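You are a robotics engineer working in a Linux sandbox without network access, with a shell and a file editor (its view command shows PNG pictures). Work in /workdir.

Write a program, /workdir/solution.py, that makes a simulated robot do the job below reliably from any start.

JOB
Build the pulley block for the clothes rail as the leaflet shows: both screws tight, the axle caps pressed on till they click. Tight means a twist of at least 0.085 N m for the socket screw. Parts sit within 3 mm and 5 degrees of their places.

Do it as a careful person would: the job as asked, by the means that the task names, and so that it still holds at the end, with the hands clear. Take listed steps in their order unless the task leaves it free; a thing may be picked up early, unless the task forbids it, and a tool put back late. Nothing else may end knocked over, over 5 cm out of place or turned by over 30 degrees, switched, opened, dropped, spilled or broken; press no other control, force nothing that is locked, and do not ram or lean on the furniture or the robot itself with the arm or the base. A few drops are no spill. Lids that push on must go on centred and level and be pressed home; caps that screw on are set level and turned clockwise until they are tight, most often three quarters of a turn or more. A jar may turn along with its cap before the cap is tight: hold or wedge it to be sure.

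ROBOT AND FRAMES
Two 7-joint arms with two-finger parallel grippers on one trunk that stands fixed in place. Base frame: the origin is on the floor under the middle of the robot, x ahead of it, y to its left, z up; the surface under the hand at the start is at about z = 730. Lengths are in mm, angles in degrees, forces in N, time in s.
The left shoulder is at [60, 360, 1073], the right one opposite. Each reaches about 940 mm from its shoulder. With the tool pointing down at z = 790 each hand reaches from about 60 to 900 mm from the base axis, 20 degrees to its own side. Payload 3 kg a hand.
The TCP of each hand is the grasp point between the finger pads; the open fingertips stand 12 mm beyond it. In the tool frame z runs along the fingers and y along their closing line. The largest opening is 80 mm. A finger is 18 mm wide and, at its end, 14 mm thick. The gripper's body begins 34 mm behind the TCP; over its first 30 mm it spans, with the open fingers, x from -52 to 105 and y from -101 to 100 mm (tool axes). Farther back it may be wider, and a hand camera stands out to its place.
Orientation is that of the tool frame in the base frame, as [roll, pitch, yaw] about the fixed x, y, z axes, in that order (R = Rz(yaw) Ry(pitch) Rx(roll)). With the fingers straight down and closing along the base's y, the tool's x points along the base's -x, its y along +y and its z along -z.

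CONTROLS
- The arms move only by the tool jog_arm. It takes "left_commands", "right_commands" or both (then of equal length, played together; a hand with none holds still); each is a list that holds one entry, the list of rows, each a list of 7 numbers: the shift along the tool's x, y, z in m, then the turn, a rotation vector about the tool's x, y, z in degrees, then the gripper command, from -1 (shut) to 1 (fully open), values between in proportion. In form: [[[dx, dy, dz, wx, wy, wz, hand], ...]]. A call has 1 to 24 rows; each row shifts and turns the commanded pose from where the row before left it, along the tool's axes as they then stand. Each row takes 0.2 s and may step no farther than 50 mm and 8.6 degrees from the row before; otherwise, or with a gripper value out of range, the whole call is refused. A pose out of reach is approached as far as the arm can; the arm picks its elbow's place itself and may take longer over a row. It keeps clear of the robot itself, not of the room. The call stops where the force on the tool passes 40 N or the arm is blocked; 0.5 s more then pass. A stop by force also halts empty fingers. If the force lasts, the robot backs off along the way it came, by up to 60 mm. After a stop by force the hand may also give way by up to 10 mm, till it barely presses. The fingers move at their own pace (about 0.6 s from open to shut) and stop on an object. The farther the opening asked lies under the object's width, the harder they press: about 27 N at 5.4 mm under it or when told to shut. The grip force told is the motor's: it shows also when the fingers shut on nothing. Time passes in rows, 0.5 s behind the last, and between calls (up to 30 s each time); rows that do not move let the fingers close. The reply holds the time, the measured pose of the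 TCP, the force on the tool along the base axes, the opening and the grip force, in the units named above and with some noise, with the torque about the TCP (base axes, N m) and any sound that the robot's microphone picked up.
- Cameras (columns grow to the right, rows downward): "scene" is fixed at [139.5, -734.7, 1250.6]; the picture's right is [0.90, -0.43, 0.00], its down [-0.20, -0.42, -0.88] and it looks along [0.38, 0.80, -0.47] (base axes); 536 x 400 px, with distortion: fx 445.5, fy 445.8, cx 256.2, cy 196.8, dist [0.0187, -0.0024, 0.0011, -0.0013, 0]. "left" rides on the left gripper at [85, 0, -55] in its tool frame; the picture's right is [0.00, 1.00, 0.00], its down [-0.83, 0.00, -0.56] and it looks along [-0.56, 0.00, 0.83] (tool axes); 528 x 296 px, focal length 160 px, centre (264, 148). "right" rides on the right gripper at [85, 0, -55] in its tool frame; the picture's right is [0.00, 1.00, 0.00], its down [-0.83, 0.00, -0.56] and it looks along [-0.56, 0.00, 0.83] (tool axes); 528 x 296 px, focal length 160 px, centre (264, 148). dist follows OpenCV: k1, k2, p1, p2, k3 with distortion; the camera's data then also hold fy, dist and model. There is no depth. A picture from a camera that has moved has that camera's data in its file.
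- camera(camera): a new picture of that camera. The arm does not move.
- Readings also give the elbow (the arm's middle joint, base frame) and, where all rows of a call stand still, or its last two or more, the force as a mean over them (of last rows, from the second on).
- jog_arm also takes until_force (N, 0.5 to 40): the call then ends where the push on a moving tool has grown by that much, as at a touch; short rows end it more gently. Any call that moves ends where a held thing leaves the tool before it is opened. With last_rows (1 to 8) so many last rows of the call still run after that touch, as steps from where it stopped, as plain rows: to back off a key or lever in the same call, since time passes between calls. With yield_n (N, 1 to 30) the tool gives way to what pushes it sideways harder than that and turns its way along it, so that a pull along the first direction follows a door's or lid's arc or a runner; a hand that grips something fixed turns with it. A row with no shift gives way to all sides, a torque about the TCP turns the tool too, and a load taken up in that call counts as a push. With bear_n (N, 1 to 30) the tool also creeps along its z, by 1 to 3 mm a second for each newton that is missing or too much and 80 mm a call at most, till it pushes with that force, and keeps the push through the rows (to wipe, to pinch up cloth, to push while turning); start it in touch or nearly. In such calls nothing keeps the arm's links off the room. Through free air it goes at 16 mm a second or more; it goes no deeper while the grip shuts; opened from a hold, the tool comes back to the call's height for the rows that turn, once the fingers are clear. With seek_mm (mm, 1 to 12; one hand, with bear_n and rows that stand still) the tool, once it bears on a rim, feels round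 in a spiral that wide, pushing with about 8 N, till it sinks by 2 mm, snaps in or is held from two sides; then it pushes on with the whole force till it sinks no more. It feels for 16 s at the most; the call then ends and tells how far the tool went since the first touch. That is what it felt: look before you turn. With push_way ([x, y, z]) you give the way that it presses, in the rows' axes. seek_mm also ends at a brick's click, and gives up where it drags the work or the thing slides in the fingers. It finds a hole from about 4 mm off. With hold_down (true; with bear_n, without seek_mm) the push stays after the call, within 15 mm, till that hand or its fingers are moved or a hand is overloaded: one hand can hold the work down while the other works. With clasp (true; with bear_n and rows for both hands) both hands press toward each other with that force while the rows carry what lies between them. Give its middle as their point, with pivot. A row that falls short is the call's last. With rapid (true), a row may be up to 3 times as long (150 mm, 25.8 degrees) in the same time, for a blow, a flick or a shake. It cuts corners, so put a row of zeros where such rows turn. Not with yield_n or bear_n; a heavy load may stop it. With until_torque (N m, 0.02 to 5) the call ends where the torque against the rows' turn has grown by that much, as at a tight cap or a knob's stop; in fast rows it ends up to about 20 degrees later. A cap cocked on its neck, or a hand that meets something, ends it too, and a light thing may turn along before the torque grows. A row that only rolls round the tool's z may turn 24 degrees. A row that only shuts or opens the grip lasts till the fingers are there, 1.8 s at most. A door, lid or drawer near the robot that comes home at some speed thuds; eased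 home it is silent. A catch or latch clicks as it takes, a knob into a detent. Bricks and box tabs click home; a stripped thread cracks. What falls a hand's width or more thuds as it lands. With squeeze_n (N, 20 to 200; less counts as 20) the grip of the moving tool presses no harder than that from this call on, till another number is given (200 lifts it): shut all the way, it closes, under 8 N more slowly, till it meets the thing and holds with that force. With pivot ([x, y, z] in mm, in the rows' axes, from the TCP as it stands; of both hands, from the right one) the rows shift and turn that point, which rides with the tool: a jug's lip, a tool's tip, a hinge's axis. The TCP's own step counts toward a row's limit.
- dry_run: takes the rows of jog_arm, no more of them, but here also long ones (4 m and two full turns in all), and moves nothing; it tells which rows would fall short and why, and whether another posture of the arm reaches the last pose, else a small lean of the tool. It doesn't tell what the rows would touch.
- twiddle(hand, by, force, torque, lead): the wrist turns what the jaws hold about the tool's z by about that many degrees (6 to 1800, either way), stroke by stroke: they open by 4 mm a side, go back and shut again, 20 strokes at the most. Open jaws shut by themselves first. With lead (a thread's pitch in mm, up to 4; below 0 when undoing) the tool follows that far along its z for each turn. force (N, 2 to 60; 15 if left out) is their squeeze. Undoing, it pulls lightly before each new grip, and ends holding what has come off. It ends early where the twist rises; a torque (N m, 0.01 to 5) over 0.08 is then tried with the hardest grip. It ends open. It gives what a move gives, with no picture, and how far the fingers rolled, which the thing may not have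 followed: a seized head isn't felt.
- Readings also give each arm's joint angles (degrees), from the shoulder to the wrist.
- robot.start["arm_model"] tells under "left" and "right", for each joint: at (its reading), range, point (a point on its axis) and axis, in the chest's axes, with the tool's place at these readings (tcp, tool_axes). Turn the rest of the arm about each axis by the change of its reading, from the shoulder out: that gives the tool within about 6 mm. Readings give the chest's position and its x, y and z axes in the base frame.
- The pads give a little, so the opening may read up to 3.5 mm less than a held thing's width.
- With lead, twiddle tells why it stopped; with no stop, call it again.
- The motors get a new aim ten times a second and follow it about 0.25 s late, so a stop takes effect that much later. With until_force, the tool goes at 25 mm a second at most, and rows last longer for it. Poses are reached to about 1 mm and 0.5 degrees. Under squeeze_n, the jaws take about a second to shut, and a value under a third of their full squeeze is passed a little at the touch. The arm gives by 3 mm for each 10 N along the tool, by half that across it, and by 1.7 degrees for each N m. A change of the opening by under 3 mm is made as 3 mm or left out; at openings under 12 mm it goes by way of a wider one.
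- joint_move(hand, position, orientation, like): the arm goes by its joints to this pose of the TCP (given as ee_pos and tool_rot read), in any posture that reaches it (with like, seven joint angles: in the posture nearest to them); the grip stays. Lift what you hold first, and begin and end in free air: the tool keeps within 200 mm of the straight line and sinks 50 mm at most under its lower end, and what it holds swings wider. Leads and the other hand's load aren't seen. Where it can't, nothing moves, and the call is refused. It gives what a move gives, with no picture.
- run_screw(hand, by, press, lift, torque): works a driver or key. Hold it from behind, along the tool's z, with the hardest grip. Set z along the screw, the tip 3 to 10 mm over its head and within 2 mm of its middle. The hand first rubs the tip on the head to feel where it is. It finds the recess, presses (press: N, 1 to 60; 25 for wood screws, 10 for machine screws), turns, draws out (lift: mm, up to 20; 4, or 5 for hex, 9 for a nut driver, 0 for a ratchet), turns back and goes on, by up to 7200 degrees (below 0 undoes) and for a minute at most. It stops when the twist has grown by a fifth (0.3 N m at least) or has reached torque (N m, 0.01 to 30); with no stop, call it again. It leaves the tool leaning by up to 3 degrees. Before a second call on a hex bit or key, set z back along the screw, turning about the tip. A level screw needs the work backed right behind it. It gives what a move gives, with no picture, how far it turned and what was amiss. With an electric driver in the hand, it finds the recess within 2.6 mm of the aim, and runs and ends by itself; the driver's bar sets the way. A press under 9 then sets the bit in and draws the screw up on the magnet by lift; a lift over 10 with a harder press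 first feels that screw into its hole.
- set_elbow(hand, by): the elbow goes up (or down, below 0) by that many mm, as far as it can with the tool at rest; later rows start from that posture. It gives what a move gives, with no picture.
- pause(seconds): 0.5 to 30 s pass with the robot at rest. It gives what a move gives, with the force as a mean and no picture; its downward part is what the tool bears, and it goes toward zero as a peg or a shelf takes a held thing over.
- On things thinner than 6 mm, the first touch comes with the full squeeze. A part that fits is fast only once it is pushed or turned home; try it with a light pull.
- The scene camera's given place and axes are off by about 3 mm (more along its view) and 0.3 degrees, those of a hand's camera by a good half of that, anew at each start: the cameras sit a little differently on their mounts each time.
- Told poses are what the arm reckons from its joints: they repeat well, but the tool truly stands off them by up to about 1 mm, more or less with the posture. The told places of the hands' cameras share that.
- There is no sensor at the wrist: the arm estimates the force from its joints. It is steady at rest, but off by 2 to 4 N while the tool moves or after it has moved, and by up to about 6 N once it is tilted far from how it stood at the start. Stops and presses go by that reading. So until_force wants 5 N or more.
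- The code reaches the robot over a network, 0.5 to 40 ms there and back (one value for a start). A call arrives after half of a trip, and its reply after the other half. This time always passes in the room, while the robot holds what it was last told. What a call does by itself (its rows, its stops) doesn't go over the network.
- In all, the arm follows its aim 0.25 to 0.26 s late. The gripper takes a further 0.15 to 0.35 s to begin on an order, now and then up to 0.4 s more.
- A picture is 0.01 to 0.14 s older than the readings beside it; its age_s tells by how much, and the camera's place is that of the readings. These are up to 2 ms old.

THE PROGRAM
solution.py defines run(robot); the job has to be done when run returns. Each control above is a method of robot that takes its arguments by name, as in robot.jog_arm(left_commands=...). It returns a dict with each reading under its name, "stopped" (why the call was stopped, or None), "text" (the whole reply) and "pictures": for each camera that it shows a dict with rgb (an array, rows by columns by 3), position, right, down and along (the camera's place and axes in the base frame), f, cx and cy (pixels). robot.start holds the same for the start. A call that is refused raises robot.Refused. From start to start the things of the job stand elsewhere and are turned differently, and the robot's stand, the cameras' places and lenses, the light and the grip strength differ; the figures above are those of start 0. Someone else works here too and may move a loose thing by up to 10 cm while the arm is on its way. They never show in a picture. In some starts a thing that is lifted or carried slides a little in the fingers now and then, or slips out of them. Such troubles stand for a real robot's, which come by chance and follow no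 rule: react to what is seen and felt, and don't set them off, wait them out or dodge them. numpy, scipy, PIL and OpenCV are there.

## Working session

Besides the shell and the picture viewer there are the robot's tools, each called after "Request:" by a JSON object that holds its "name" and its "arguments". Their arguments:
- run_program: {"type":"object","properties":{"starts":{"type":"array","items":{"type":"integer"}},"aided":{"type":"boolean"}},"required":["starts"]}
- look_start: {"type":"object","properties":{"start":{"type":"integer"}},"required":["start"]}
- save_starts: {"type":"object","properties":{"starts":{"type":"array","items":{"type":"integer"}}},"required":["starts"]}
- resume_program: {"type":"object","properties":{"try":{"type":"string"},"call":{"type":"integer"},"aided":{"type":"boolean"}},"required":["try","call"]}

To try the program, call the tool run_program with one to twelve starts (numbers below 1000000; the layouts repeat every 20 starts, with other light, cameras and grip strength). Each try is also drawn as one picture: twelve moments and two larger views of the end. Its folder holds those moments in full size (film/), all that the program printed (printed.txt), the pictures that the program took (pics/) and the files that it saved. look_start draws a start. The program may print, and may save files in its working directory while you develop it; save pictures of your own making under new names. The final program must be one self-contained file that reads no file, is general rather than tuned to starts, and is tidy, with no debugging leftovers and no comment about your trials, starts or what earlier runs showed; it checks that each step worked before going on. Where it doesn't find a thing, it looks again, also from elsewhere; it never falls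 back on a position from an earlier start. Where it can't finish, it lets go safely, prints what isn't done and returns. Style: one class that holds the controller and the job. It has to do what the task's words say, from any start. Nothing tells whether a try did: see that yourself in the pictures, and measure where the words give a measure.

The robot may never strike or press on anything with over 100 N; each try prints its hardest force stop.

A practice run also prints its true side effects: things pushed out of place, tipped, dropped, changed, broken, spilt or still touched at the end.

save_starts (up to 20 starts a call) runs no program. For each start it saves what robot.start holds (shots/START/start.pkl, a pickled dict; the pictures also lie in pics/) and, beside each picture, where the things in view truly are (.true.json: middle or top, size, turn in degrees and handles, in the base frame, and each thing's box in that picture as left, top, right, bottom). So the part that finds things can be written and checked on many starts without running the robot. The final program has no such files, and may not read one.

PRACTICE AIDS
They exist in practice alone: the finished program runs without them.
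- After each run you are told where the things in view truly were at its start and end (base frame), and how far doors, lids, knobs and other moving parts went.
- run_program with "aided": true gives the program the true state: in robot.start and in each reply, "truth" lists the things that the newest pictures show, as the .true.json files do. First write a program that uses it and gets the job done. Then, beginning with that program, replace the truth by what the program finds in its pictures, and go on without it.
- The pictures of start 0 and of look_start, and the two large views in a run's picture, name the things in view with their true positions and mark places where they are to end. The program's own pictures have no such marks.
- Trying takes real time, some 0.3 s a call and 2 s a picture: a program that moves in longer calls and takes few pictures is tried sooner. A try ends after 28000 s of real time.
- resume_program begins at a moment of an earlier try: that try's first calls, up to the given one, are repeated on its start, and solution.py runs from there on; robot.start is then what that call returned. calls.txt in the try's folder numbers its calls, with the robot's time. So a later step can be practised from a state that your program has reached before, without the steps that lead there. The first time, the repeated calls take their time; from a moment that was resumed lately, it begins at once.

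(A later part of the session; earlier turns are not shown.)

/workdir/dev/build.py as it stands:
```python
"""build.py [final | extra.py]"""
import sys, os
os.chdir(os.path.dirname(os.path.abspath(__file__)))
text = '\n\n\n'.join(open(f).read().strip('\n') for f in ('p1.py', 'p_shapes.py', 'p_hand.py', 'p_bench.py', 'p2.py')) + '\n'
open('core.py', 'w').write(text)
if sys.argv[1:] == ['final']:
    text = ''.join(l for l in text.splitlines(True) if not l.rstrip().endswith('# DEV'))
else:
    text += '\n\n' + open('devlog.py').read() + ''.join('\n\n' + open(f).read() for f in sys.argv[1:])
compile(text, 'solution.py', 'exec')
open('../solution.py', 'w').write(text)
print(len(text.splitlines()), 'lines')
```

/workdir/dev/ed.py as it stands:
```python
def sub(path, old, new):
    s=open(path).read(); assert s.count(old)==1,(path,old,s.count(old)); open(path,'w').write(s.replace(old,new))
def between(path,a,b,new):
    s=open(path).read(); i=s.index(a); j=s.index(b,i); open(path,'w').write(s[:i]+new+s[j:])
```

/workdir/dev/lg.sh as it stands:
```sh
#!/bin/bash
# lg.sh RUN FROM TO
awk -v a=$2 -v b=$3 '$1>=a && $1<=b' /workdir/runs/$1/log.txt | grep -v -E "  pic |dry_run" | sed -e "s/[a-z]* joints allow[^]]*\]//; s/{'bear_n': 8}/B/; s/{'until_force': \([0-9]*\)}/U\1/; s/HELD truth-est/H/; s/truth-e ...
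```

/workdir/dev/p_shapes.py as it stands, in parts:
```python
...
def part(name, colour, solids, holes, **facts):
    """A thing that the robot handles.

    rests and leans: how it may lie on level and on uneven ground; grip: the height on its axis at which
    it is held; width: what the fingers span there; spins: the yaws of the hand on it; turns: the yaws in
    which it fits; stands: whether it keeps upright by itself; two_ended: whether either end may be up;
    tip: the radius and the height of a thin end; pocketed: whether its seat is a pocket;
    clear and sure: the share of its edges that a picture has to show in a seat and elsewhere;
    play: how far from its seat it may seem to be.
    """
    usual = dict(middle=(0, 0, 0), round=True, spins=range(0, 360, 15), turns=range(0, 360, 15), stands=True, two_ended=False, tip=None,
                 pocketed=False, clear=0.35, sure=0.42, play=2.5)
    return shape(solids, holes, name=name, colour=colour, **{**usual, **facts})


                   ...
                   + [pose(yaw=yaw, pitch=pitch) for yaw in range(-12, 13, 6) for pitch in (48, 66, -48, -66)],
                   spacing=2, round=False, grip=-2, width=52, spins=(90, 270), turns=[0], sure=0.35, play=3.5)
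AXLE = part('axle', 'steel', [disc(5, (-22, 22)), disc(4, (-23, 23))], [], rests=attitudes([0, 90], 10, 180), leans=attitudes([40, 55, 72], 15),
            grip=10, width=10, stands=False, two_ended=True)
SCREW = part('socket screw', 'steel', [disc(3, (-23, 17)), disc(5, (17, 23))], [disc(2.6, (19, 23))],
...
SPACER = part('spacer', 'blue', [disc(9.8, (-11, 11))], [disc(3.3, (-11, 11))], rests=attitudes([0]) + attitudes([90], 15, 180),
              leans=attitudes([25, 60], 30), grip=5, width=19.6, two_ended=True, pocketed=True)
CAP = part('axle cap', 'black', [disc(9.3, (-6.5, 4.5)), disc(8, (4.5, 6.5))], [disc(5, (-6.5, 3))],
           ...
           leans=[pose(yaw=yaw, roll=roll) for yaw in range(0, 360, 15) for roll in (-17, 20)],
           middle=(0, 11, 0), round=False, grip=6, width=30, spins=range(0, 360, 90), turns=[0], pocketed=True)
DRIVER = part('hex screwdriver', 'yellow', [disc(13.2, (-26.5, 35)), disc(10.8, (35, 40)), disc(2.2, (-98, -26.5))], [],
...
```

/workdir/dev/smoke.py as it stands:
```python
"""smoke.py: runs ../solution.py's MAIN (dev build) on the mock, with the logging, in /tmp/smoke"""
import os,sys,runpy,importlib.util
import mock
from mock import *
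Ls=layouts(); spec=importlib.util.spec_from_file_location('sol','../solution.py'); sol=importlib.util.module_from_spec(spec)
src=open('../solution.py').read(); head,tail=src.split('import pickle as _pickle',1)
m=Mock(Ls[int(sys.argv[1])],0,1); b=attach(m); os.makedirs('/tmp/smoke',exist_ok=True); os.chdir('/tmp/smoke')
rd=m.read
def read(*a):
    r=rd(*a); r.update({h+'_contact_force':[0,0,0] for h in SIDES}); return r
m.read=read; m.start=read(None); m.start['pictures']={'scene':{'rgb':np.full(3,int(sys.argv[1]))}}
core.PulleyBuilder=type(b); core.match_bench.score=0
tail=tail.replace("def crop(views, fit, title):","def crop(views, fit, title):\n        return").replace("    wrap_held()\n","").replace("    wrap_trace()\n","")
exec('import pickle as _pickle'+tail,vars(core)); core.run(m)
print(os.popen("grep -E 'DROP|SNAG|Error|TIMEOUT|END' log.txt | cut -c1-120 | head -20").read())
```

Request:
{"name": "run_program", "arguments": {"starts": [204,205,206,207,208,209,210,211,212,213,214,215], "aided": true}}

```text
start 204: the program ran to its end; ended at 834 s after 476 calls; force stops 0; side effects: none; picture: runs/029_start204/film.png
truly, at the start (base frame, mm): upper cheek middle [673.0, -99.0, 758.0], turned -90.0 degrees; axle middle [495.0, 65.0, 769.0], turned -90.0 degrees; flanged bush middle [424.0, 128.0, 751.0], turned 23.0 degrees; large sheave middle [598.0, 224.0, 737.0], turned -99.0 degrees; axle middle [550.0, 65.0, 769.0], turned -90.0 degrees; flanged bush middle [372.0, -65.0, 751.0], turned 38.0 degrees; small sheave middle [660.0, 33.0, 749.0], turned -130.0 degrees; hanging eye middle [452.0, -93.0, 753.0], turned 34.0 degrees; spacer middle [539.0, 213.0, 740.0], turned 0.0 degrees; axle cap middle [426.0, -318.0, 748.0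], turned -143.0 degrees; socket screw middle [545.0, -265.0, 769.0], turned -90.0 degrees; axle cap middle [431.0, -236.0, 748.0], turned 12.0 degrees; socket screw middle [595.0, -265.0, 769.0], turned -90.0 degrees; hex screwdriver middle [640.0, -355.0, 815.0], turned -90.0 degrees; lower cheek middle [575.0, -99.0, 748.0], turned -90.0 degrees; pulley board middle [545.0, -100.0, 760.0], turned -90.0 degrees
truly, at the end (base frame, mm): upper cheek middle [575.0, -98.0, 778.0], turned -90.0 degrees; axle middle [575.0, -125.0, 769.0], turned -89.0 degrees; flanged bush middle [575.0, -125.0, 763.0], turned 22.0 degrees; large sheave middle [575.0, -75.0, 763.0], turned -115.0 degrees; axle middle [575.0, -75.0, 769.0], turned -80.0 degrees; flanged bush middle [575.0, -75.0, 763.0], turned 36.0 degrees; small sheave middle [575.0, -125.0, 763.0], turned -130.0 degrees; hanging eye middle [576.0, -14.0, 761.0], turned -91.0 degrees; spacer middle [574.0, -165.0, 761.0], turned -169.0 degrees; axle cap middle [575.0, -75.0, 791.0], turned -143.0 degrees; socket screw middle [574.0, -166.0, 767.0], turned 72.0 degrees; axle cap middle [575.0, -126.0, 792.0], turned 11.0 degrees; socket screw middle [576.0, -30.0, 767.0], turned 60.0 degrees; hex screwdriver middle [640.0, -355.0, 815.0], turned -90.0 degrees
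Trying to fit the large sheave: the fingers closed to 0 mm on the large sheave
Trying to fit the hanging eye: the hanging eye slipped from the fingers
The pulley block is built.

start 205: the program ran to its end; ended at 797 s after 454 calls; force stops 0; side effects: none; picture: runs/029_start205/film.png
truly, at the start (base frame, mm): upper cheek middle [723.0, 51.0, 758.0], turned -90.0 degrees; axle middle [545.0, 215.0, 769.0], turned -90.0 degrees; flanged bush middle [441.0, 158.0, 751.0], turned -95.0 degrees; large sheave middle [697.0, 346.0, 747.0], turned 101.0 degrees; axle middle [600.0, 215.0, 769.0], turned -90.0 degrees; flanged bush middle [501.0, 369.0, 739.0], turned 2.0 degrees; small sheave middle [738.0, 181.0, 749.0], turned -108.0 degrees; hanging eye middle [607.0, -208.0, 753.0], turned 155.0 degrees; spacer middle [453.0, 286.0, 753.0], turned 47.0 degrees; axle cap middle [489.0, -233.0, 748.0], turned -86.0 degrees; socket screw middle [595.0, -115.0, 769.0], turned -90.0 degrees; axle cap middle [433.0, -18.0, 748.0], turned 48.0 degrees; socket screw middle [645.0, -115.0, 769.0], turned -90.0 degrees; hex screwdriver middle [690.0, -205.0, 815.0], turned -90.0 degrees; lower cheek middle [625.0, 51.0, 748.0], turned -90.0 degrees; pulley board middle [595.0, 50.0, 760.0], turned -90.0 degrees
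truly, at the end (base frame, mm): upper cheek middle [625.0, 51.0, 778.0], turned -91.0 degrees; axle middle [625.0, 24.0, 769.0], turned -96.0 degrees; large sheave middle [625.0, 74.0, 763.0], turned 29.0 degrees; axle middle [625.0, 74.0, 769.0], turned -99.0 degrees; small sheave middle [624.0, 24.0, 763.0], turned -63.0 degrees; hanging eye middle [626.0, 136.0, 761.0], turned -91.0 degrees; axle cap middle [625.0, 74.0, 791.0], turned -89.0 degrees; socket screw middle [624.0, -16.0, 767.0], turned 70.0 degrees; axle cap middle [625.0, 24.0, 792.0], turned 52.0 degrees; socket screw middle [625.0, 120.0, 767.0], turned 67.0 degrees
The pulley block is built.

start 206: the program ran to its end; ended at 783 s after 452 calls; force stops 0; side effects: none; picture: runs/029_start206/film.png
truly, at the start (base frame, mm): upper cheek middle [623.0, 1.0, 758.0], turned -90.0 degrees; axle middle [445.0, 165.0, 769.0], turned -90.0 degrees; flanged bush middle [451.0, 84.0, 751.0], turned -167.0 degrees; large sheave middle [576.0, 271.0, 749.0], turned 47.0 degrees; axle middle [500.0, 165.0, 769.0], turned -90.0 degrees; flanged bush middle [462.0, 263.0, 751.0], turned -100.0 degrees; small sheave middle [666.0, 297.0, 747.0], turned 106.0 degrees; hanging eye middle [372.0, 62.0, 753.0], turned 139.0 degrees; spacer middle [332.0, -218.0, 753.0], turned 157.0 degrees; axle cap middle [400.0, -217.0, 748.0], turned 50.0 degrees; socket screw middle [495.0, -165.0, 769.0], turned -90.0 degrees; axle cap middle [352.0, -65.0, 748.0], turned -16.0 degrees; socket screw middle [545.0, -165.0, 769.0], turned -90.0 degrees; hex screwdriver middle [590.0, -255.0, 815.0], turned -90.0 degrees; lower cheek middle [525.0, 1.0, 748.0], turned -90.0 degrees; pulley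 board middle [495.0, 0.0, 760.0], turned -90.0 degrees
truly, at the end (base frame, mm): upper cheek middle [525.0, 3.0, 778.0], turned -91.0 degrees; axle middle [524.0, -25.0, 769.0], turned -98.0 degrees; flanged bush middle [525.0, 25.0, 763.0], turned -170.0 degrees; large sheave middle [525.0, 25.0, 763.0], turned 47.0 degrees; axle middle [525.0, 25.0, 769.0], turned -96.0 degrees; flanged bush middle [525.0, -25.0, 763.0], turned -97.0 degrees; small sheave middle [524.0, -25.0, 763.0], turned 74.0 degrees; hanging eye middle [526.0, 86.0, 761.0], turned -91.0 degrees; spacer middle [524.0, -65.0, 761.0], turned 164.0 degrees; axle cap middle [525.0, 25.0, 791.0], turned 49.0 degrees; socket screw middle [524.0, -65.0, 767.0], turned 71.0 degrees; axle cap middle [524.0, -25.0, 791.0], turned -16.0 degrees; socket screw middle [526.0, 71.0, 767.0], turned 69.0 degrees; hex screwdriver middle [590.0, -253.0, 815.0], turned -90.0 degrees
The pulley block is built.

start 207: the program ran to its end; ended at 824 s after 463 calls; force stops 0; side effects: none; picture: runs/029_start207/film.png
truly, at the start (base frame, mm): upper cheek middle [623.0, -49.0, 758.0], turned -90.0 degrees; axle middle [445.0, 115.0, 769.0], turned -90.0 degrees; flanged bush middle [358.0, 173.0, 751.0], turned 95.0 degrees; large sheave middle [587.0, 283.0, 737.0], turned 52.0 degrees; axle middle [500.0, 115.0, 769.0], turned -90.0 degrees; flanged bush middle [349.0, 93.0, 751.0], turned 91.0 degrees; small sheave middle [552.0, 115.0, 749.0], turned 18.0 degrees; hanging eye middle [387.0, 274.0, 741.0], turned 53.0 degrees; spacer middle [537.0, -282.0, 753.0], turned -38.0 degrees; axle cap middle [458.0, -120.0, 748.0], turned -139.0 degrees; socket screw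 middle [495.0, -215.0, 769.0], turned -90.0 degrees; axle cap middle [410.0, -155.0, 748.0], turned 44.0 degrees; socket screw middle [545.0, -215.0, 769.0], turned -90.0 degrees; hex screwdriver middle [590.0, -305.0, 815.0], turned -90.0 degrees; lower cheek middle [525.0, -49.0, 748.0], turned -90.0 degrees; pulley board middle [495.0, -50.0, 760.0], turned -90.0 degrees
truly, at the end (base frame, mm): upper cheek middle [526.0, -50.0, 778.0], turned -90.0 degrees; axle middle [526.0, -77.0, 769.0], turned -77.0 degrees; large sheave middle [526.0, -27.0, 763.0], turned 34.0 degrees; axle middle [526.0, -26.0, 769.0], turned -78.0 degrees; flanged bush middle [526.0, -26.0, 763.0], turned 97.0 degrees; small sheave middle [526.0, -76.0, 763.0], turned -28.0 degrees; hanging eye middle [525.0, 35.0, 761.0], turned -90.0 degrees; axle cap middle [526.0, -26.0, 791.0], turned -138.0 degrees; axle cap middle [526.0, -77.0, 791.0], turned 76.0 degrees; hex screwdriver middle [590.0, -307.0, 815.0], turned -90.0 degrees
Trying to fit the upper cheek: the upper cheek slipped from the fingers
Trying to set an axle cap on: the axle cap is not in its seat
The pulley block is built.

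start 208: the program ran to its end; ended at 738 s after 423 calls; force stops 0; side effects: none; picture: runs/029_start208/film.png
truly, at the start (base frame, mm): upper cheek middle [623.0, 1.0, 758.0], turned -90.0 degrees; axle middle [445.0, 165.0, 769.0], turned -90.0 degrees; flanged bush middle [504.0, 330.0, 739.0], turned -61.0 degrees; large sheave middle [561.0, 166.0, 749.0], turned 93.0 degrees; axle middle [500.0, 165.0, 769.0], turned -90.0 degrees; flanged bush middle [532.0, 287.0, 751.0], turned 174.0 degrees; small sheave middle [672.0, 279.0, 749.0], turned 75.0 degrees; hanging eye middle [414.0, -226.0, 753.0], turned 85.0 degrees; spacer middle [364.0, -263.0, 753.0], turned -33.0 degrees; axle cap middle [343.0, -91.0, 748.0], turned -169.0 degrees; socket screw middle [495.0, -165.0, 769.0], turned -90.0 degrees; axle cap middle [462.0, -97.0, 748.0], turned -3.0 degrees; socket screw middle [545.0, -165.0, 769.0], turned -90.0 degrees; hex screwdriver middle [590.0, -255.0, 815.0], turned -90.0 degrees; lower cheek middle [525.0, 1.0, 748.0], turned -90.0 degrees; pulley board middle [495.0, 0.0, 760.0], turned -90.0 degrees
truly, at the end (base frame, mm): upper cheek middle [526.0, 0.0, 778.0], turned -91.0 degrees; axle middle [525.0, -26.0, 769.0], turned -92.0 degrees; flanged bush middle [525.0, -26.0, 763.0], turned -61.0 degrees; large sheave middle [526.0, 23.0, 763.0], turned 92.0 degrees; axle middle [526.0, 24.0, 769.0], turned -88.0 degrees; flanged bush middle [526.0, 24.0, 763.0], turned 175.0 degrees; small sheave middle [525.0, -27.0, 763.0], turned -1.0 degrees; hanging eye middle [527.0, 85.0, 761.0], turned -91.0 degrees; spacer middle [525.0, -67.0, 761.0], turned -44.0 degrees; axle cap middle [525.0, -26.0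, 791.0], turned -170.0 degrees; socket screw middle [524.0, -66.0, 767.0], turned 83.0 degrees; axle cap middle [526.0, 24.0, 791.0], turned -2.0 degrees; socket screw middle [526.0, 70.0, 767.0], turned 81.0 degrees; hex screwdriver middle [589.0, -253.0, 815.0], turned -90.0 degrees
The pulley block is built.

start 209: the program ran to its end; ended at 1014 s after 577 calls; force stops 0; side effects: none; picture: runs/029_start209/film.png
truly, at the start (base frame, mm): upper cheek middle [673.0, -99.0, 758.0], turned -90.0 degrees; axle middle [495.0, 65.0, 769.0], turned -90.0 degrees; flanged bush middle [405.0, 24.0, 751.0], turned -113.0 degrees; large sheave middle [637.0, 220.0, 737.0], turned -78.0 degrees; axle middle [550.0, 65.0, 769.0], turned -90.0 degrees; flanged bush middle [485.0, 24.0, 751.0], turned -46.0 degrees; small sheave middle [667.0, 145.0, 749.0], turned -3.0 degrees; hanging eye middle [484.0, -275.0, 753.0], turned 38.0 degrees; spacer middle [412.0, -311.0, 753.0], turned 46.0 degrees; axle cap middle [451.0, -426.0, 736.0], turned 18.0 degrees; socket screw middle [545.0, -265.0, 769.0], turned -90.0 degrees; axle cap middle [380.0, -142.0, 748.0], turned -10.0 degrees; socket screw middle [595.0, -265.0, 769.0], turned -90.0 degrees; hex screwdriver middle [640.0, -355.0, 815.0], turned -90.0 degrees; lower cheek middle [575.0, -99.0, 748.0], turned -90.0 degrees; pulley board middle [545.0, -100.0, 760.0], turned -90.0 degrees
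truly, at the end (base frame, mm): upper cheek middle [575.0, -98.0, 778.0], turned -90.0 degrees; axle middle [575.0, -125.0, 769.0], turned -122.0 degrees; flanged bush middle [575.0, -125.0, 763.0], turned -97.0 degrees; large sheave middle [575.0, -75.0, 763.0], turned -109.0 degrees; axle middle [575.0, -75.0, 769.0], turned -93.0 degrees; flanged bush middle [575.0, -75.0, 763.0], turned -52.0 degrees; small sheave middle [575.0, -125.0, 763.0], turned 0.0 degrees; hanging eye middle [576.0, -14.0, 761.0], turned -90.0 degrees; spacer middle [574.0, -166.0, 761.0], turned 31.0 degrees; axle cap middle [575.0, -75.0, 791.0], turned -118.0 degrees; socket screw middle [575.0, -165.0, 767.0], turned 72.0 degrees; axle cap middle [575.0, -125.0, 791.0], turned -9.0 degrees; socket screw middle [576.0, -29.0, 767.0], turned 71.0 degrees; hex screwdriver middle [641.0, -355.0, 815.0], turned -90.0 degrees
Trying to fit the axle: the axle slipped from the fingers
Trying to fit the large sheave: the fingers closed to 0 mm on the large sheave
Trying to fit the large sheave: the large sheave slipped from the fingers
Trying to fit the large sheave: the large sheave slipped from the fingers
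The pulley block is built.

start 210: the program ran to its end; ended at 732 s after 427 calls; force stops 0; side effects: none; picture: runs/029_start210/film.png
truly, at the start (base frame, mm): upper cheek middle [723.0, -99.0, 758.0], turned -90.0 degrees; axle middle [545.0, 65.0, 769.0], turned -90.0 degrees; flanged bush middle [484.0, 70.0, 751.0], turned 48.0 degrees; large sheave middle [736.0, 140.0, 749.0], turned 104.0 degrees; axle middle [600.0, 65.0, 769.0], turned -90.0 degrees; flanged bush middle [484.0, 183.0, 751.0], turned -170.0 degrees; small sheave middle [650.0, 238.0, 737.0], turned 59.0 degrees; hanging eye middle [575.0, -223.0, 753.0], turned 14.0 degrees; spacer middle [538.0, -105.0, 753.0], turned 152.0 degrees; axle cap middle [556.0, -279.0, 748.0], turned 111.0 degrees; socket screw middle [595.0, -265.0, 769.0], turned -90.0 degrees; axle cap middle [618.0, -449.0, 736.0], turned -1.0 degrees; socket screw middle [645.0, -265.0, 769.0], turned -90.0 degrees; hex screwdriver middle [690.0, -355.0, 815.0], turned -90.0 degrees; lower cheek middle [625.0, -99.0, 748.0], turned -90.0 degrees; pulley board middle [595.0, -100.0, 760.0], turned -90.0 degrees
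truly, at the end (base frame, mm): upper cheek middle [626.0, -98.0, 778.0], turned -91.0 degrees; axle middle [625.0, -126.0, 769.0], turned -88.0 degrees; flanged bush middle [626.0, -76.0, 763.0], turned 49.0 degrees; large sheave middle [626.0, -76.0, 763.0], turned 74.0 degrees; axle middle [626.0, -76.0, 769.0], turned -90.0 degrees; flanged bush middle [625.0, -126.0, 763.0], turned -171.0 degrees; small sheave middle [625.0, -126.0, 763.0], turned 59.0 degrees; hanging eye middle [626.0, -14.0, 761.0], turned -91.0 degrees; spacer middle [625.0, -166.0, 761.0], turned 151.0 degrees; axle cap middle [625.0, -126.0, 791.0], turned 125.0 degrees; socket screw middle [624.0, -166.0, 767.0], turned 81.0 degrees; axle cap middle [626.0, -76.0, 792.0], turned -1.0 degrees; socket screw middle [626.0, -30.0, 767.0], turned 92.0 degrees; hex screwdriver middle [691.0, -355.0, 815.0], turned -89.0 degrees
The pulley block is built.

start 211: the program ran to its end; ended at 740 s after 423 calls; force stops 0; side effects: none; picture: runs/029_start211/film.png
truly, at the start (base frame, mm): upper cheek middle [673.0, 1.0, 758.0], turned -90.0 degrees; axle middle [495.0, 165.0, 769.0], turned -90.0 degrees; flanged bush middle [390.0, 37.0, 751.0], turned -90.0 degrees; large sheave middle [641.0, 312.0, 744.0], turned -142.0 degrees; axle middle [550.0, 165.0, 769.0], turned -90.0 degrees; flanged bush middle [402.0, 160.0, 751.0], turned -24.0 degrees; small sheave middle [686.0, 226.0, 749.0], turned 158.0 degrees; hanging eye middle [497.0, -45.0, 753.0], turned -40.0 degrees; spacer middle [438.0, -273.0, 753.0], turned 135.0 degrees; axle cap middle [522.0, 45.0, 748.0], turned 129.0 degrees; socket screw middle [545.0, -165.0, 769.0], turned -90.0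 degrees; axle cap middle [455.0, -137.0, 748.0], turned -125.0 degrees; socket screw middle [595.0, -165.0, 769.0], turned -90.0 degrees; hex screwdriver middle [640.0, -255.0, 815.0], turned -90.0 degrees; lower cheek middle [575.0, 1.0, 748.0], turned -90.0 degrees; pulley board middle [545.0, 0.0, 760.0], turned -90.0 degrees
truly, at the end (base frame, mm): upper cheek middle [575.0, 1.0, 778.0], turned -91.0 degrees; large sheave middle [575.0, 24.0, 763.0], turned 138.0 degrees; hanging eye middle [575.0, 85.0, 761.0], turned -90.0 degrees; axle cap middle [575.0, -26.0, 791.0], turned 67.0 degrees; socket screw middle [574.0, -66.0, 767.0], turned 81.0 degrees; axle cap middle [575.0, 24.0, 791.0], turned -126.0 degrees; socket screw middle [575.0, 70.0, 767.0], turned 79.0 degrees; hex screwdriver middle [640.0, -256.0, 815.0], turned -90.0 degrees
The pulley block is built.

start 212: the program ran to its end; ended at 776 s after 449 calls; force stops 0; side effects: none; picture: runs/029_start212/film.png
truly, at the start (base frame, mm): upper cheek middle [623.0, -49.0, 758.0], turned -90.0 degrees; axle middle [445.0, 115.0, 769.0], turned -90.0 degrees; flanged bush middle [473.0, 252.0, 744.0], turned -38.0 degrees; large sheave middle [618.0, 82.0, 749.0], turned 177.0 degrees; axle middle [500.0, 115.0, 769.0], turned -90.0 degrees; flanged bush middle [368.0, -16.0, 751.0], turned -177.0 degrees; small sheave middle [607.0, 283.0, 737.0], turned -176.0 degrees; hanging eye middle [396.0, -173.0, 753.0], turned 113.0 degrees; spacer middle [322.0, -126.0, 753.0], turned -73.0 degrees; axle cap middle [355.0, -312.0, 748.0], turned 87.0 degrees; socket screw middle [495.0, -215.0, 769.0], turned -90.0 degrees; axle cap middle [370.0, -233.0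, 748.0], turned 170.0 degrees; socket screw middle [545.0, -215.0, 769.0], turned -90.0 degrees; hex screwdriver middle [590.0, -305.0, 815.0], turned -90.0 degrees; pulley leaflet middle [833.0, 37.0, 863.0], turned -81.0 degrees; lower cheek middle [525.0, -49.0, 748.0], turned -90.0 degrees
truly, at the end (base frame, mm): upper cheek middle [526.0, -50.0, 778.0], turned -91.0 degrees; axle middle [525.0, -76.0, 769.0], turned -90.0 degrees; flanged bush middle [525.0, -76.0, 763.0], turned -121.0 degrees; large sheave middle [526.0, -27.0, 763.0], turned 161.0 degrees; axle middle [526.0, -26.0, 769.0], turned -92.0 degrees; flanged bush middle [526.0, -26.0, 763.0], turned -176.0 degrees; small sheave middle [525.0, -77.0, 763.0], turned 168.0 degrees; hanging eye middle [527.0, 35.0, 761.0], turned -91.0 degrees; spacer middle [524.0, -117.0, 761.0], turned -78.0 degrees; axle cap middle [525.0, -76.0, 791.0], turned 104.0 degrees; socket screw middle [524.0, -116.0, 767.0], turned 78.0 degrees; axle cap middle [526.0, -26.0, 791.0], turned 169.0 degrees; socket screw middle [526.0, 20.0, 767.0], turned 77.0 degrees; hex screwdriver middle [590.0, -303.0, 815.0], turned -90.0 degrees
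Trying to fit the hanging eye: the hanging eye is no longer where it was
The pulley block is built.

start 213: the program ran to its end; ended at 1029 s after 605 calls; force stops 0; side effects: none; picture: runs/029_start213/film.png
truly, at the start (base frame, mm): upper cheek middle [573.0, 51.0, 758.0], turned -90.0 degrees; axle middle [395.0, 215.0, 769.0], turned -90.0 degrees; flanged bush middle [382.0, 153.0, 751.0], turned 158.0 degrees; large sheave middle [593.0, 336.0, 749.0], turned 65.0 degrees; axle middle [450.0, 215.0, 769.0], turned -90.0 degrees; flanged bush middle [439.0, 329.0, 751.0], turned 38.0 degrees; small sheave middle [562.0, 212.0, 749.0], turned -105.0 degrees; hanging eye middle [330.0, 312.0, 753.0], turned -20.0 degrees; spacer middle [323.0, -146.0, 753.0], turned 150.0 degrees; axle cap middle [457.0, -64.0, 748.0], turned -85.0 degrees; socket screw middle [445.0, -115.0, 769.0], turned -90.0 degrees; axle cap middle [491.0, -310.0, 736.0], turned 163.0 degrees; socket screw middle [495.0, -115.0, 769.0], turned -90.0 degrees; hex screwdriver middle [540.0, -205.0, 815.0], turned -90.0 degrees; lower cheek middle [475.0, 51.0, 748.0], turned -90.0 degrees; pulley board middle [445.0, 50.0, 760.0], turned -90.0 degrees
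truly, at the end (base frame, mm): upper cheek middle [475.0, 52.0, 778.0], turned -89.0 degrees; large sheave middle [475.0, 75.0, 763.0], turned 22.0 degrees; hanging eye middle [473.0, 136.0, 761.0], turned -89.0 degrees; spacer middle [476.0, -16.0, 761.0], turned 127.0 degrees; axle cap middle [475.0, 74.0, 791.0], turned -69.0 degrees; axle cap middle [476.0, 24.0, 791.0], turned 178.0 degrees; socket screw middle [474.0, 120.0, 767.0], turned 88.0 degrees; hex screwdriver middle [541.0, -205.0, 815.0], turned -90.0 degrees
Trying to fit the flanged bush: the flanged bush slipped from the fingers
Trying to tighten a screw: the driver missed the socket
The pulley block is built.

start 214: the program ran to its end; ended at 759 s after 453 calls; force stops 0; side effects: none; picture: runs/029_start214/film.png
truly, at the start (base frame, mm): upper cheek middle [573.0, 1.0, 758.0], turned -90.0 degrees; axle middle [395.0, 165.0, 769.0], turned -90.0 degrees; flanged bush middle [366.0, 227.0, 751.0], turned -112.0 degrees; large sheave middle [554.0, 278.0, 749.0], turned -151.0 degrees; axle middle [450.0, 165.0, 769.0], turned -90.0 degrees; flanged bush middle [420.0, 118.0, 751.0], turned -33.0 degrees; small sheave middle [524.0, 162.0, 749.0], turned -175.0 degrees; hanging eye middle [335.0, 23.0, 753.0], turned -18.0 degrees; spacer middle [277.0, -87.0, 753.0], turned -175.0 degrees; axle cap middle [452.0, -339.0, 736.0], turned -138.0 degrees; socket screw middle [445.0, -165.0, 769.0], turned -90.0 degrees; axle cap middle [331.0, -204.0, 748.0], turned -107.0 degrees; socket screw middle [495.0, -165.0, 769.0], turned -90.0 degrees; hex screwdriver middle [540.0, -255.0, 815.0], turned -90.0 degrees; lower cheek middle [475.0, 1.0, 748.0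], turned -90.0 degrees; pulley board middle [445.0, 0.0, 760.0], turned -90.0 degrees
truly, at the end (base frame, mm): upper cheek middle [476.0, 2.0, 778.0], turned -91.0 degrees; axle middle [475.0, -26.0, 769.0], turned -59.0 degrees; flanged bush middle [476.0, -25.0, 763.0], turned -98.0 degrees; large sheave middle [476.0, 25.0, 763.0], turned -141.0 degrees; axle middle [476.0, 24.0, 769.0], turned -57.0 degrees; flanged bush middle [476.0, 24.0, 763.0], turned -21.0 degrees; small sheave middle [476.0, -25.0, 763.0], turned -162.0 degrees; hanging eye middle [476.0, 86.0, 761.0], turned -90.0 degrees; spacer middle [475.0, -65.0, 761.0], turned -176.0 degrees; axle cap middle [476.0, 24.0, 791.0], turned -123.0 degrees; axle cap middle [475.0, -26.0, 791.0], turned -108.0 degrees; socket screw middle [476.0, 70.0, 767.0], turned 85.0 degrees; hex screwdriver middle [540.0, -253.0, 815.0], turned -90.0 degrees
Trying to fit the hanging eye: the hanging eye slipped from the fingers
Trying to fit the hanging eye: the hand met something on its way down
The pulley block is built.

start 215: the program ran to its end; ended at 707 s after 407 calls; force stops 0; side effects: none; picture: runs/029_start215/film.png
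truly, at the start (base frame, mm): upper cheek middle [573.0, -49.0, 758.0], turned -90.0 degrees; axle middle [395.0, 115.0, 769.0], turned -90.0 degrees; flanged bush middle [356.0, 161.0, 751.0], turned 21.0 degrees; large sheave middle [603.0, 211.0, 749.0], turned 167.0 degrees; axle middle [450.0, 115.0, 769.0], turned -90.0 degrees; flanged bush middle [302.0, 128.0, 751.0], turned 160.0 degrees; small sheave middle [512.0, 136.0, 749.0], turned -179.0 degrees; hanging eye middle [455.0, 282.0, 741.0], turned 59.0 degrees; spacer middle [397.0, 24.0, 753.0], turned 46.0 degrees; axle cap middle [350.0, -170.0, 748.0], turned 127.0 degrees; socket screw middle [445.0, -215.0, 769.0], turned -90.0 degrees; axle cap middle [355.0, -387.0, 736.0], turned -93.0 degrees; socket screw middle [495.0, -215.0, 769.0], turned -90.0 degrees; hex screwdriver middle [540.0, -305.0, 815.0], turned -90.0 degrees; pulley leaflet middle [786.0, -4.0, 863.0], turned -88.0 degrees; lower cheek middle [475.0, -49.0, 748.0], turned -90.0 degrees
truly, at the end (base frame, mm): upper cheek middle [476.0, -49.0, 778.0], turned -90.0 degrees; axle middle [476.0, -76.0, 769.0], turned -90.0 degrees; flanged bush middle [476.0, -26.0, 763.0], turned 19.0 degrees; large sheave middle [476.0, -26.0, 763.0], turned 106.0 degrees; axle middle [476.0, -26.0, 769.0], turned -94.0 degrees; flanged bush middle [476.0, -76.0, 763.0], turned 158.0 degrees; small sheave middle [476.0, -76.0, 763.0], turned 148.0 degrees; spacer middle [476.0, -116.0, 761.0], turned 44.0 degrees; axle cap middle [476.0, -76.0, 792.0], turned 127.0 degrees; socket screw middle [476.0, -116.0, 767.0], turned 81.0 degrees; axle cap middle [476.0, -26.0, 791.0], turned -63.0 degrees; socket screw middle [476.0, 20.0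, 767.0], turned 93.0 degrees; hex screwdriver middle [540.0, -307.0, 815.0], turned -89.0 degrees
The pulley block is built.
```

```bash
cd /workdir; for s in 204 209; do n=$(grep -m1 "closed to" runs/029_start$s/log.txt | awk '{print $1}'); dev/lg.sh 029_start$s $((n-8)) $((n+6)) 170; echo; done
```

```text
 130 211.8 l 12 [632.9 215. 794.7] [-14.2 -0.1 -0.1] F [-1.0, 0.1, -0.2] w 25.2 
 131 211.8 recognise 2 large sheave [598.5 224.1 738. ] moved share 0.76 merit 12.4 [(90, -2.3), (90, -2.7), (90, -3.1)] T [-0.5 -0.1 -1. ] tilt 0 yaw -99
 131 211.8 TAKE left large sheave 
 133 216.1 l 14 [598.7 224.8 786.6] [-105. 5.1 -0.1] F [1.1, 0.4, -0.3] w 64.0 
 134 216.1 confirm 1 large sheave [598.4 224.2 738. ] moved [-0.1 0.1 0. ] share 0.75 merit 8.2 T [-0.4 -0.2 -1. ] tilt 0 yaw -99
 134 216.1 confirm 3 large sheave [598.5 224.1 738.1] moved [-0. 0.1 0.1] share 0.76 merit 15.0 T [-0.5 -0.1 -1.1] tilt 0 yaw -99
 135 219.0 l 11 U7 [599.1 224.9 745. ] [-105. 5.1 -0.1] F [0.0, -1.1, 0.1] w 64.0 
 136 220.7 l 2 [599. 225. 744.9] [-104.9 5.1 -0.1] F [0.0, -0.7, 0.0] w 0.0 
 137 222.3 l 2 [599. 225. 744.9] [-104.9 5.1 -0.1] F [0.3, -0.9, -0.3] w 64.4 
 137 222.3 SNAG RuntimeError('the fingers closed to 0 mm on the large sheave')
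 137 222.3 FIT left large sheave (0, 25, 763.5)
 137 222.3 FIND left large sheave
 138 223.2 l 2 [598.9 225.1 787. ] [-105. 5.1 -0.1] F [0.3, -0.9, -0.7] w 64.4 
 139 224.6 l 4 [589.9 189.8 793.7] [-104.3 0.2 0. ] F [0.9, 1.4, 0.3] w 64.4 
 141 227.6 l 12 [628.9 207.3 793.7] [-29.1 -0. -0.1] F [-0.2, 0.1, 0.4] w 64.4 
 142 227.6 recognise 2 large sheave [609.7 221.6 756. ] moved lean 90 share 0.13 merit -5.5 [(90, -5.8), (90, -5.9), (0, -6.0)] T [33.3 42.4 -19. ] tilt 0 yaw -108
 142 227.6 recognise 2 large sheave [468.5 3.9 765.9] moved lean 90 share 0.01 merit -1.9 [(90, -2.0), (90, -2.0), (90, -2.1)] T [174.5 260.1 -28.9] tilt 0 yaw -108
 142 227.6 recognise 2 large sheave [418.5 166.3 749.4] moved share 0.12 merit -3.5 [(90, -4.1), (90, -4.1), (90, -4.2)] T [224.5 97.7 -12.4] tilt 0 yaw -108
 142 227.6 recognise 2 large sheave [504.3 -16.5 768. ] moved lean 90 share 0.02 merit -1.9 [(90, -1.9), (90, -1.9), (90, -1.9)] T [138.7 280.5 -31. ] tilt 0 yaw -108
 142 227.6 recognise 2 large sheave [396.8 136.2 768.4] moved lean 90 share 0.10 merit -3.4 [(90, -3.5), (0, -3.6), (90, -3.6)] T [246.2 127.8 -31.4] tilt 0 yaw -108
 142 227.6 recognise 2 large sheave [645.2 -246.4 768. ] moved lean 90 share 0.16 merit -1.1 [(90, -1.1), (90, -1.2), (90, -1.5)] T [-2.2 510.4 -31. ] tilt 0 yaw -108
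 142 227.6 recognise 2 large sheave [463.7 172.9 759.4] moved lean 41 share 0.17 merit -1.9 [(37, -2.0), (49, -2.7), (34, -2.7)] T [179.3 91.1 -22.4] tilt 0 yaw -108
 142 227.6 SEARCH left 
 143 232.6 l 1 [628.8 207.1 819.2] [-29.1 -0.1 -0.1] F [0.6, 0.3, 0.4] w 64.4 

 133 206.9 l 12 [672.7 210.7 793.3] [-13.7 0.2 -0.1] F [-1.6, -1.5, -0.5] w 25.0 
 134 206.9 recognise 2 large sheave [637.5 219.6 738.3] moved share 0.76 merit 12.8 [(90, -1.9), (90, -2.0), (90, -2.1)] T [-0.5 0.4 -1.3] tilt 0 yaw -78
 134 206.9 TAKE left large sheave 
 136 210.8 l 12 [638.6 219.5 785.8] [-90.1 -0. -0.2] F [-0.4, -0.1, -0.5] w 64.0 
 137 210.8 confirm 1 large sheave [637.5 219.6 738.2] moved [-0. -0. -0.1] share 0.68 merit 7.2 T [-0.5 0.4 -1.2] tilt 0 yaw -78
 137 210.8 confirm 3 large sheave [637.5 219.6 738.3] moved [-0. 0. 0.1] share 0.74 merit 14.8 T [-0.5 0.4 -1.3] tilt 0 yaw -78
 138 213.8 l 11 U7 [638.4 219.3 745.6] [-90.1 -0. -0.3] F [0.8, -0.4, 0.7] w 64.0 
 139 215.3 l 2 [638.4 219.3 745.7] [-90.1 -0. -0.3] F [0.8, -0.3, 0.6] w 0.0 
 140 216.8 l 2 [638.4 219.3 745.7] [-90.1 -0. -0.3] F [0.7, -0.4, 0.5] w 64.1 
 140 216.8 SNAG RuntimeError('the fingers closed to 0 mm on the large sheave')
 140 216.8 FIT left large sheave (0, 25, 763.5)
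 140 216.8 FIND left large sheave
 141 217.8 l 2 [638.9 219.6 786.1] [-90. -0. -0.3] F [-0.3, 0.1, -1.0] w 64.1 
 142 219.3 l 5 [647.2 185.3 794.6] [-74. 0.1 0.1] F [-1.1, 0.6, -1.6] w 64.1 
 144 222.2 l 12 [672.5 220.6 794.7] [1.4 -0.1 -0.2] F [-1.4, -1.9, -1.0] w 64.1 
 145 222.2 recognise 2 large sheave [629.6 207.3 755.5] moved lean 90 share 0.13 merit -5.4 [(90, -5.4), (0, -5.6), (90, -5.7)] T [40.4 68.7 -18.5] tilt 0 yaw -75
 145 222.2 recognise 2 large sheave [774.7 187.9 832.5] moved share 0.00 merit -0.0 [(90, -0.0), (90, -0.0), (90, -0.0)] T [-104.7 88.1 -95.5] tilt 0 yaw -75
 145 222.2 recognise 2 large sheave [474.1 -11.1 767.9] moved lean 90 share 0.07 merit -3.0 [(90, -3.0), (90, -3.1), (90, -3.7)] T [195.9 287.1 -30.9] tilt 0 yaw -75
 145 222.2 recognise 2 large sheave [456.4 -41.9 768. ] moved lean 90 share 0.08 merit -2.4 [(90, -2.8), (90, -2.9), (90, -3.0)] T [213.6 317.9 -31. ] tilt 0 yaw -75
 145 222.2 recognise 2 large sheave [627.1 13.3 767. ] moved lean 90 share 0.20 merit -1.2 [(90, -1.2), (90, -1.2), (90, -1.7)] T [42.9 262.7 -30. ] tilt 0 yaw -75
 145 222.2 recognise 2 large sheave [625.7 -65.3 771.5] moved share 0.00 merit -0.0 [(90, -0.0), (90, -0.0), (90, -0.0)] T [44.3 341.3 -34.5] tilt 0 yaw -75
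 145 222.2 recognise 2 large sheave [429.6 -60.6 768.2] moved lean 90 share 0.22 merit -0.9 [(90, -1.0), (90, -1.1), (90, -1.2)] T [240.4 336.6 -31.2] tilt 0 yaw -75
 145 222.2 SEARCH left 
 146 228.3 l 1 [672.6 220.2 818.9] [1.3 -0.1 -0.2] F [-1.6, 0.4, -2.5] w 64.1 
```

```bash
cd /workdir; n=$(grep -m1 "not in its seat" runs/029_start207/log.txt | awk '{print $1}'); dev/lg.sh 029_start207 $((n-18)) $((n+2)) 170; echo; n=$(grep -m1 "missed" runs/029_start213/log.txt | awk '{print $1}'); dev/lg.sh 029_start213 $((n-16)) $((n+2)) 150
```

```text
 422 765.5 r 2 [410.9 -155.7 785.8] [74.9 -0.1 0. ] F [0.8, -0.5, 0.6] w 18.4 H [0. 0.4 0.3] tilt 0 yaw 44 
 423 767.9 r 9 [525. -75.9 815.1] [74.9 -0.1 0. ] F [-0.4, -0.6, 0.6] w 18.4 H [0.9 0.6 -0. ] tilt 0 yaw 44 
 424 767.9 sight axle cap tip [-0.3 0. -0. ] lean 0.0 share 0.45 T [1.2 0.6 -0. ] tilt 0 yaw 44
 424 767.9 host [0.3 -0.7 -0.2]
 425 768.7 r 1 [525.1 -77. 814.9] [74.9 -0.1 0. ] F [-0.3, 0.2, 0.6] w 18.4 H [1.1 -0.3 0.2] tilt 0 yaw 44 
 426 770.6 r 7 U6 [525.4 -76.5 802. ] [74.9 -0.1 0. ] F [0.3, -1.2, 2.1] w 18.4 H [0.8 0.2 0.1] tilt 0 yaw 44 STOP
 427 771.3 r 1 [525.4 -76.5 802. ] [74.9 -0.1 0. ] F [0.3, -1.2, 2.0] w 18.4 H [0.8 0.2 0.1] tilt 0 yaw 44 
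 428 772.4 r 2 U9 [526. -76.7 801.9] [74.9 -0.1 0. ] F [0.8, -0.5, 2.7] w 18.4 H [1.2 0.4 0.2] tilt 0 yaw 44 STOP
 429 782.9 r 3 {'bear_n': 10, 'seek_mm': 3, 'push_way': [0.001745328365898309, -1.2240642527361345e-16, 0.9999984769132877]} [525.7 -78.6 797.4] [75.3 -0.7 0. ] F [0.1, 1
 430 783.6 r 1 [525.8 -78.5 797.5] [74.7 -0.1 0.2] F [0.3, 1.5, 2.0] w 18.4 H [1.4 0.2 0.6] tilt 2 yaw 43 
 431 784.4 r 1 U9 [526. -78.5 797.2] [74.8 -0.2 0.3] F [-0.2, 2.6, 5.5] w 18.4 H [1.2 0.2 0.9] tilt 2 yaw 43 
 432 785.9 r 2 [525.9 -78.5 797.4] [74.7 -0.1 0.3] F [0.9, 0.4, 1.0] w 28.3 
 432 785.9 CHECK_SEATED right axle cap (0, -25, 792)
 433 786.7 r 1 [526.1 -79.2 821.5] [74.7 -0.1 0.3] F [0.6, 0.6, 1.5] w 28.3 
 434 787.8 r 3 [526.1 -78.9 821.4] [74.7 -0.1 0.3] F [0.4, 0.5, 1.3] w 28.3 
 435 787.8 confirm 1 axle cap [527.2 -77.9 791.8] moved [1.8 -1.9 -0.2] share 0.55 merit 3.0 T [-0.2 -0.1 0.2] tilt 2 yaw 43
 435 787.8 FIND right axle cap
 436 788.6 r 1 [526. -78.6 828. ] [74.7 -0.1 0.3] F [0.2, -0.3, 0.3] w 28.3 
 437 790.0 r 4 [533.9 -43.9 832.5] [76. 0.3 -0. ] F [0.2, -0.4, 1.3] w 28.3 
 439 793.0 r 12 [495.3 -60.9 832.3] [151. 0.3 -0.1] F [1.0, -1.5, 1.3] w 28.3 
 440 793.0 confirm 2 axle cap [526.9 -78.3 791.8] moved [1.5 -2.4 -0.2] share 0.62 merit 5.6 T [0.1 0.3 0.2] tilt 2 yaw 43
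 440 793.0 recognise 2 axle cap [526.7 -78.1 791. ] moved share 0.62 merit 5.6 [(10, 5.4), (10, 5.3), (10, 5.1)] T [0.3 0.1 1. ] tilt 2 yaw 43
 440 793.0 SNAG RuntimeError('the axle cap is not in its seat')
 440 793.0 FIT right axle cap (0, -25, 792)
 440 793.0 FIND right axle cap
 441 795.0 r 3 [495.3 -60.9 832.3] [151. 0.3 -0.1] F [0.9, -1.5, 1.3] w 28.3 

 341 599.4 r 19 [487.3 120.5 917.7] [163.9 0.1 0.1] F [1.1, -0.9, -1.0] w 25.4 H [-0. 0.8 0.1] tilt 1 yaw 6 
 342 604.1 r 20 U6 [487.8 120.5 896.8] [163.9 0.1 0.1] F [0.9, -2.1, 0.6] w 25.4 H [-0.5 0.8 -0. ] tilt 1 yaw 6 STOP
 342 604.1 SIGHT right 
 343 604.8 r 1 [486.9 120. 918. ] [163.9 0.1 0.1] F [1.0, -2.3, 0.4] w 25.4 H [-0.6 0.3 -0.2] tilt 1 yaw 6 
 344 606.1 r 4 [473.2 120.2 922.7] [164.4 0.1 0.1] F [0.5, -2.1, 0.9] w 25.4 H [0.1 1.1 0.1] tilt 1 yaw 7 
 345 606.1 tip hex screwdriver [-1.6 -1.4] 0.55 slack 1.4 lean 0.7 T [-0.1 0.6 0.1] tilt 1 yaw 7
 345 606.1 host [-0.2 0.1 -0.1]
 346 607.0 r 1 [473.4 120.2 910.4] [164.4 -0.3 0.4] F [1.8, -0.3, 1.0] w 25.4 H [-0.9 0.7 0.4] tilt 0 yaw 7 
 347 609.9 r 13 U6 [473.2 120.3 902.6] [164.4 0. 0.8] F [1.2, -2.6, 1.6] w 25.4 H [0.1 0. 0.2] tilt 0 yaw 7 STOP
 348 611.4 r 5 B [473.6 120.4 902.6] [152.3 0.1 0.7] F [0.2, -1.9, 7.9] w 25.4 H [-0.3 0. 0.2] tilt 0 yaw -5 
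 349 612.9 r 5 B [473.2 120.8 902.6] [140.2 -0.1 0.8] F [1.2, 0.6, 7.7] w 25.4 H [-0.6 0.7 0.2] tilt 0 yaw -17 
 350 614.4 r 5 B [472.4 121.2 902.7] [128.2 -0.1 0.6] F [0.8, -0.5, 4.9] w 25.4 H [-0.8 0.3 0.1] tilt 0 yaw -29 
 351 615.9 r 5 B [472.9 121.1 902.7] [116.4 -0.3 0.6] F [0.1, -0.3, 7.1] w 25.4 H [-0.2 0.3 0.1] tilt 0 yaw -41 
 352 617.4 r 5 B [473.7 119.8 902.6] [104.4 -0.4 0.8] F [0.2, -2.3, 8.2] w 25.4 H [-0.7 0.6 0.2] tilt 0 yaw -53 
 353 619.0 r 5 B [474.1 119.3 902.5] [92.3 -0.5 1. ] F [-0.8, -1.3, 5.6] w 25.4 H [0.2 0. 0.3] tilt 1 yaw -65 
 354 620.5 r 5 B [475.1 120.1 902.6] [80.4 -0.1 1.1] F [-1.8, -2.5, 8.2] w 25.4 H [0.3 0.5 0.2] tilt 1 yaw -77 
 355 622.0 r 5 B [475.5 121.4 902.7] [68.1 0.2 0.8] F [1.7, -2.4, 6.2] w 25.4 H [-0.1 0.4 0.1] tilt 0 yaw -89 
 356 623.5 r 5 B [473.5 121. 902.7] [56.4 -0.3 0.8] F [0.6, -1.5, 6.9] w 25.4 H [-0.1 0.3 0.1] tilt 0 yaw -101 
 357 624.4 r 2 [473. 120.9 902.7] [62.5 -0.4 0.8] F [1.3, -2.1, 7.0] w 25.4 H [0.3 0.4 0.1] tilt 0 yaw -95 
 357 624.4 SNAG RuntimeError('the driver missed the socket')
 357 624.4 TIGHTEN right (0, 71, 772.5)
 358 625.1 r 1 [471.9 121.2 915.3] [62.5 -0.2 0.8] F [1.6, -2.7, -0.7] w 25.4 H [-0.5 0.3 0.5] tilt 0 yaw -95 
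 359 629.9 r 20 [487.8 120.3 917.9] [164.3 -0.5 1. ] F [-1.2, -1.7, -0.4] w 25.4 H [-1.1 0. -0.1] tilt 1 yaw 7 
```

```bash
cd /workdir; cat runs/02[45679]_start*/printed.txt | grep Trying | sed 's/.*: //' | sort | uniq -c | sort -rn; ls -d runs/02[45679]_start* | wc -l; cat dev/x_drill.py | head -8
```

```text
     37 the driver missed the socket
     11 the socket screw does not go into its seat
      9 the hanging eye slipped from the fingers
      7 the left hand did not get through
      7 the hand finds no room at the spacer
      5 the flanged bush slipped from the fingers
      4 the upper cheek slipped from the fingers
      4 the right hand did not get through
      4 the hand met something on its way down
      4 the axle slipped from the fingers
      3 the spacer slipped from the fingers
      3 the large sheave slipped from the fingers
      3 the hand finds no room at the axle
      2 the upper cheek does not go into its seat
      2 the spacer does not go into its seat
      2 the small sheave slipped from the fingers
      2 the hanging eye is no longer where it was
      2 the fingers closed to 0 mm on the large sheave
      1 the hex screwdriver slipped from the fingers
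      1 the hand was stopped in a stroke
      1 the fingertips missed the socket screw
      1 the fingers closed to 0 mm on the axle cap
      1 the fingers closed to 0 mm on the axle
      1 the axle is no longer where it was
      1 the axle cap slipped from the fingers
      1 the axle cap is not in its seat
      1 the axle cap does not come to stand upright
60
LIMIT = 1300
DROPS = 2
POOL = ['axle', 'flanged bush', 'large sheave', 'small sheave', 'hanging eye', 'spacer', 'upper cheek', 'socket screw', 'hex screwdriver', 'axle cap', 'socket screw', 'axle']
def MAIN(b):
    rng = np.random.default_rng(int(b.robot.start['pictures']['scene']['rgb'].sum()))
    plan = list(rng.choice(POOL, DROPS, replace=False)); b.log('DRILL', plan); print('drill', *plan)
    jog = b.jog
    def drop(rows, **options):
```

```bash
cd /workdir/dev; cat > /tmp/e.py <<'E'
from ed import *
sub('p_shapes.py',"pocketed=False, clear=0.35, sure=0.42, play=2.5)","pocketed=False, clear=0.35, sure=0.42, play=3.5)")
sub('p_shapes.py',"turns=[0], sure=0.35, play=3.5)","turns=[0], sure=0.35)")
sub('p_shapes.py',"grip=10, width=10, stands=False, two_ended=True)","grip=10, width=10, stands=False, two_ended=True, play=2.5)")
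sub('p_shapes.py',"two_ended=True, pocketed=True)","two_ended=True, pocketed=True, play=2.5)")
sub('p_shapes.py',"turns=[0], pocketed=True)","turns=[0], pocketed=True, play=2.5)")
sub('x_drill.py',"LIMIT = 1300\nDROPS = 2\n","LIMIT = 2000\nPulleyBuilder.ATTEMPTS = 9\nDROPS = 5\n")
sub('x_drill.py',"'axle cap', 'socket screw', 'axle']","'axle cap', 'hanging eye', 'axle', 'flanged bush', 'axle cap']")
E
PYTHONPATH=. python3 /tmp/e.py; python3 build.py x_drill.py; timeout 550 python3 smoke.py 3
```

```text
1528 lines
drill hanging eye axle cap flanged bush axle small sheave
Trying to fit the flanged bush: DRILL the flanged bush slipped
Trying to fit the small sheave: DRILL the small sheave slipped
Trying to fit the hanging eye: DRILL the hanging eye slipped
Trying to set an axle cap on: DRILL the axle cap slipped
The pulley block is built.
  64  120.4 DROP flanged bush 12 18
  66  124.6 SNAG RuntimeError('DRILL the flanged bush slipped')
 101  180.2 DROP small sheave 11 15
 103  184.2 SNAG RuntimeError('DRILL the small sheave slipped')
 127  223.4 DROP hanging eye 5 12
 129  226.2 SNAG RuntimeError('DRILL the hanging eye slipped')
 316  632.6 DROP axle cap 1 12
 318  634.6 SNAG RuntimeError('DRILL the axle cap slipped')
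 354  692.6 END cpu 16
```

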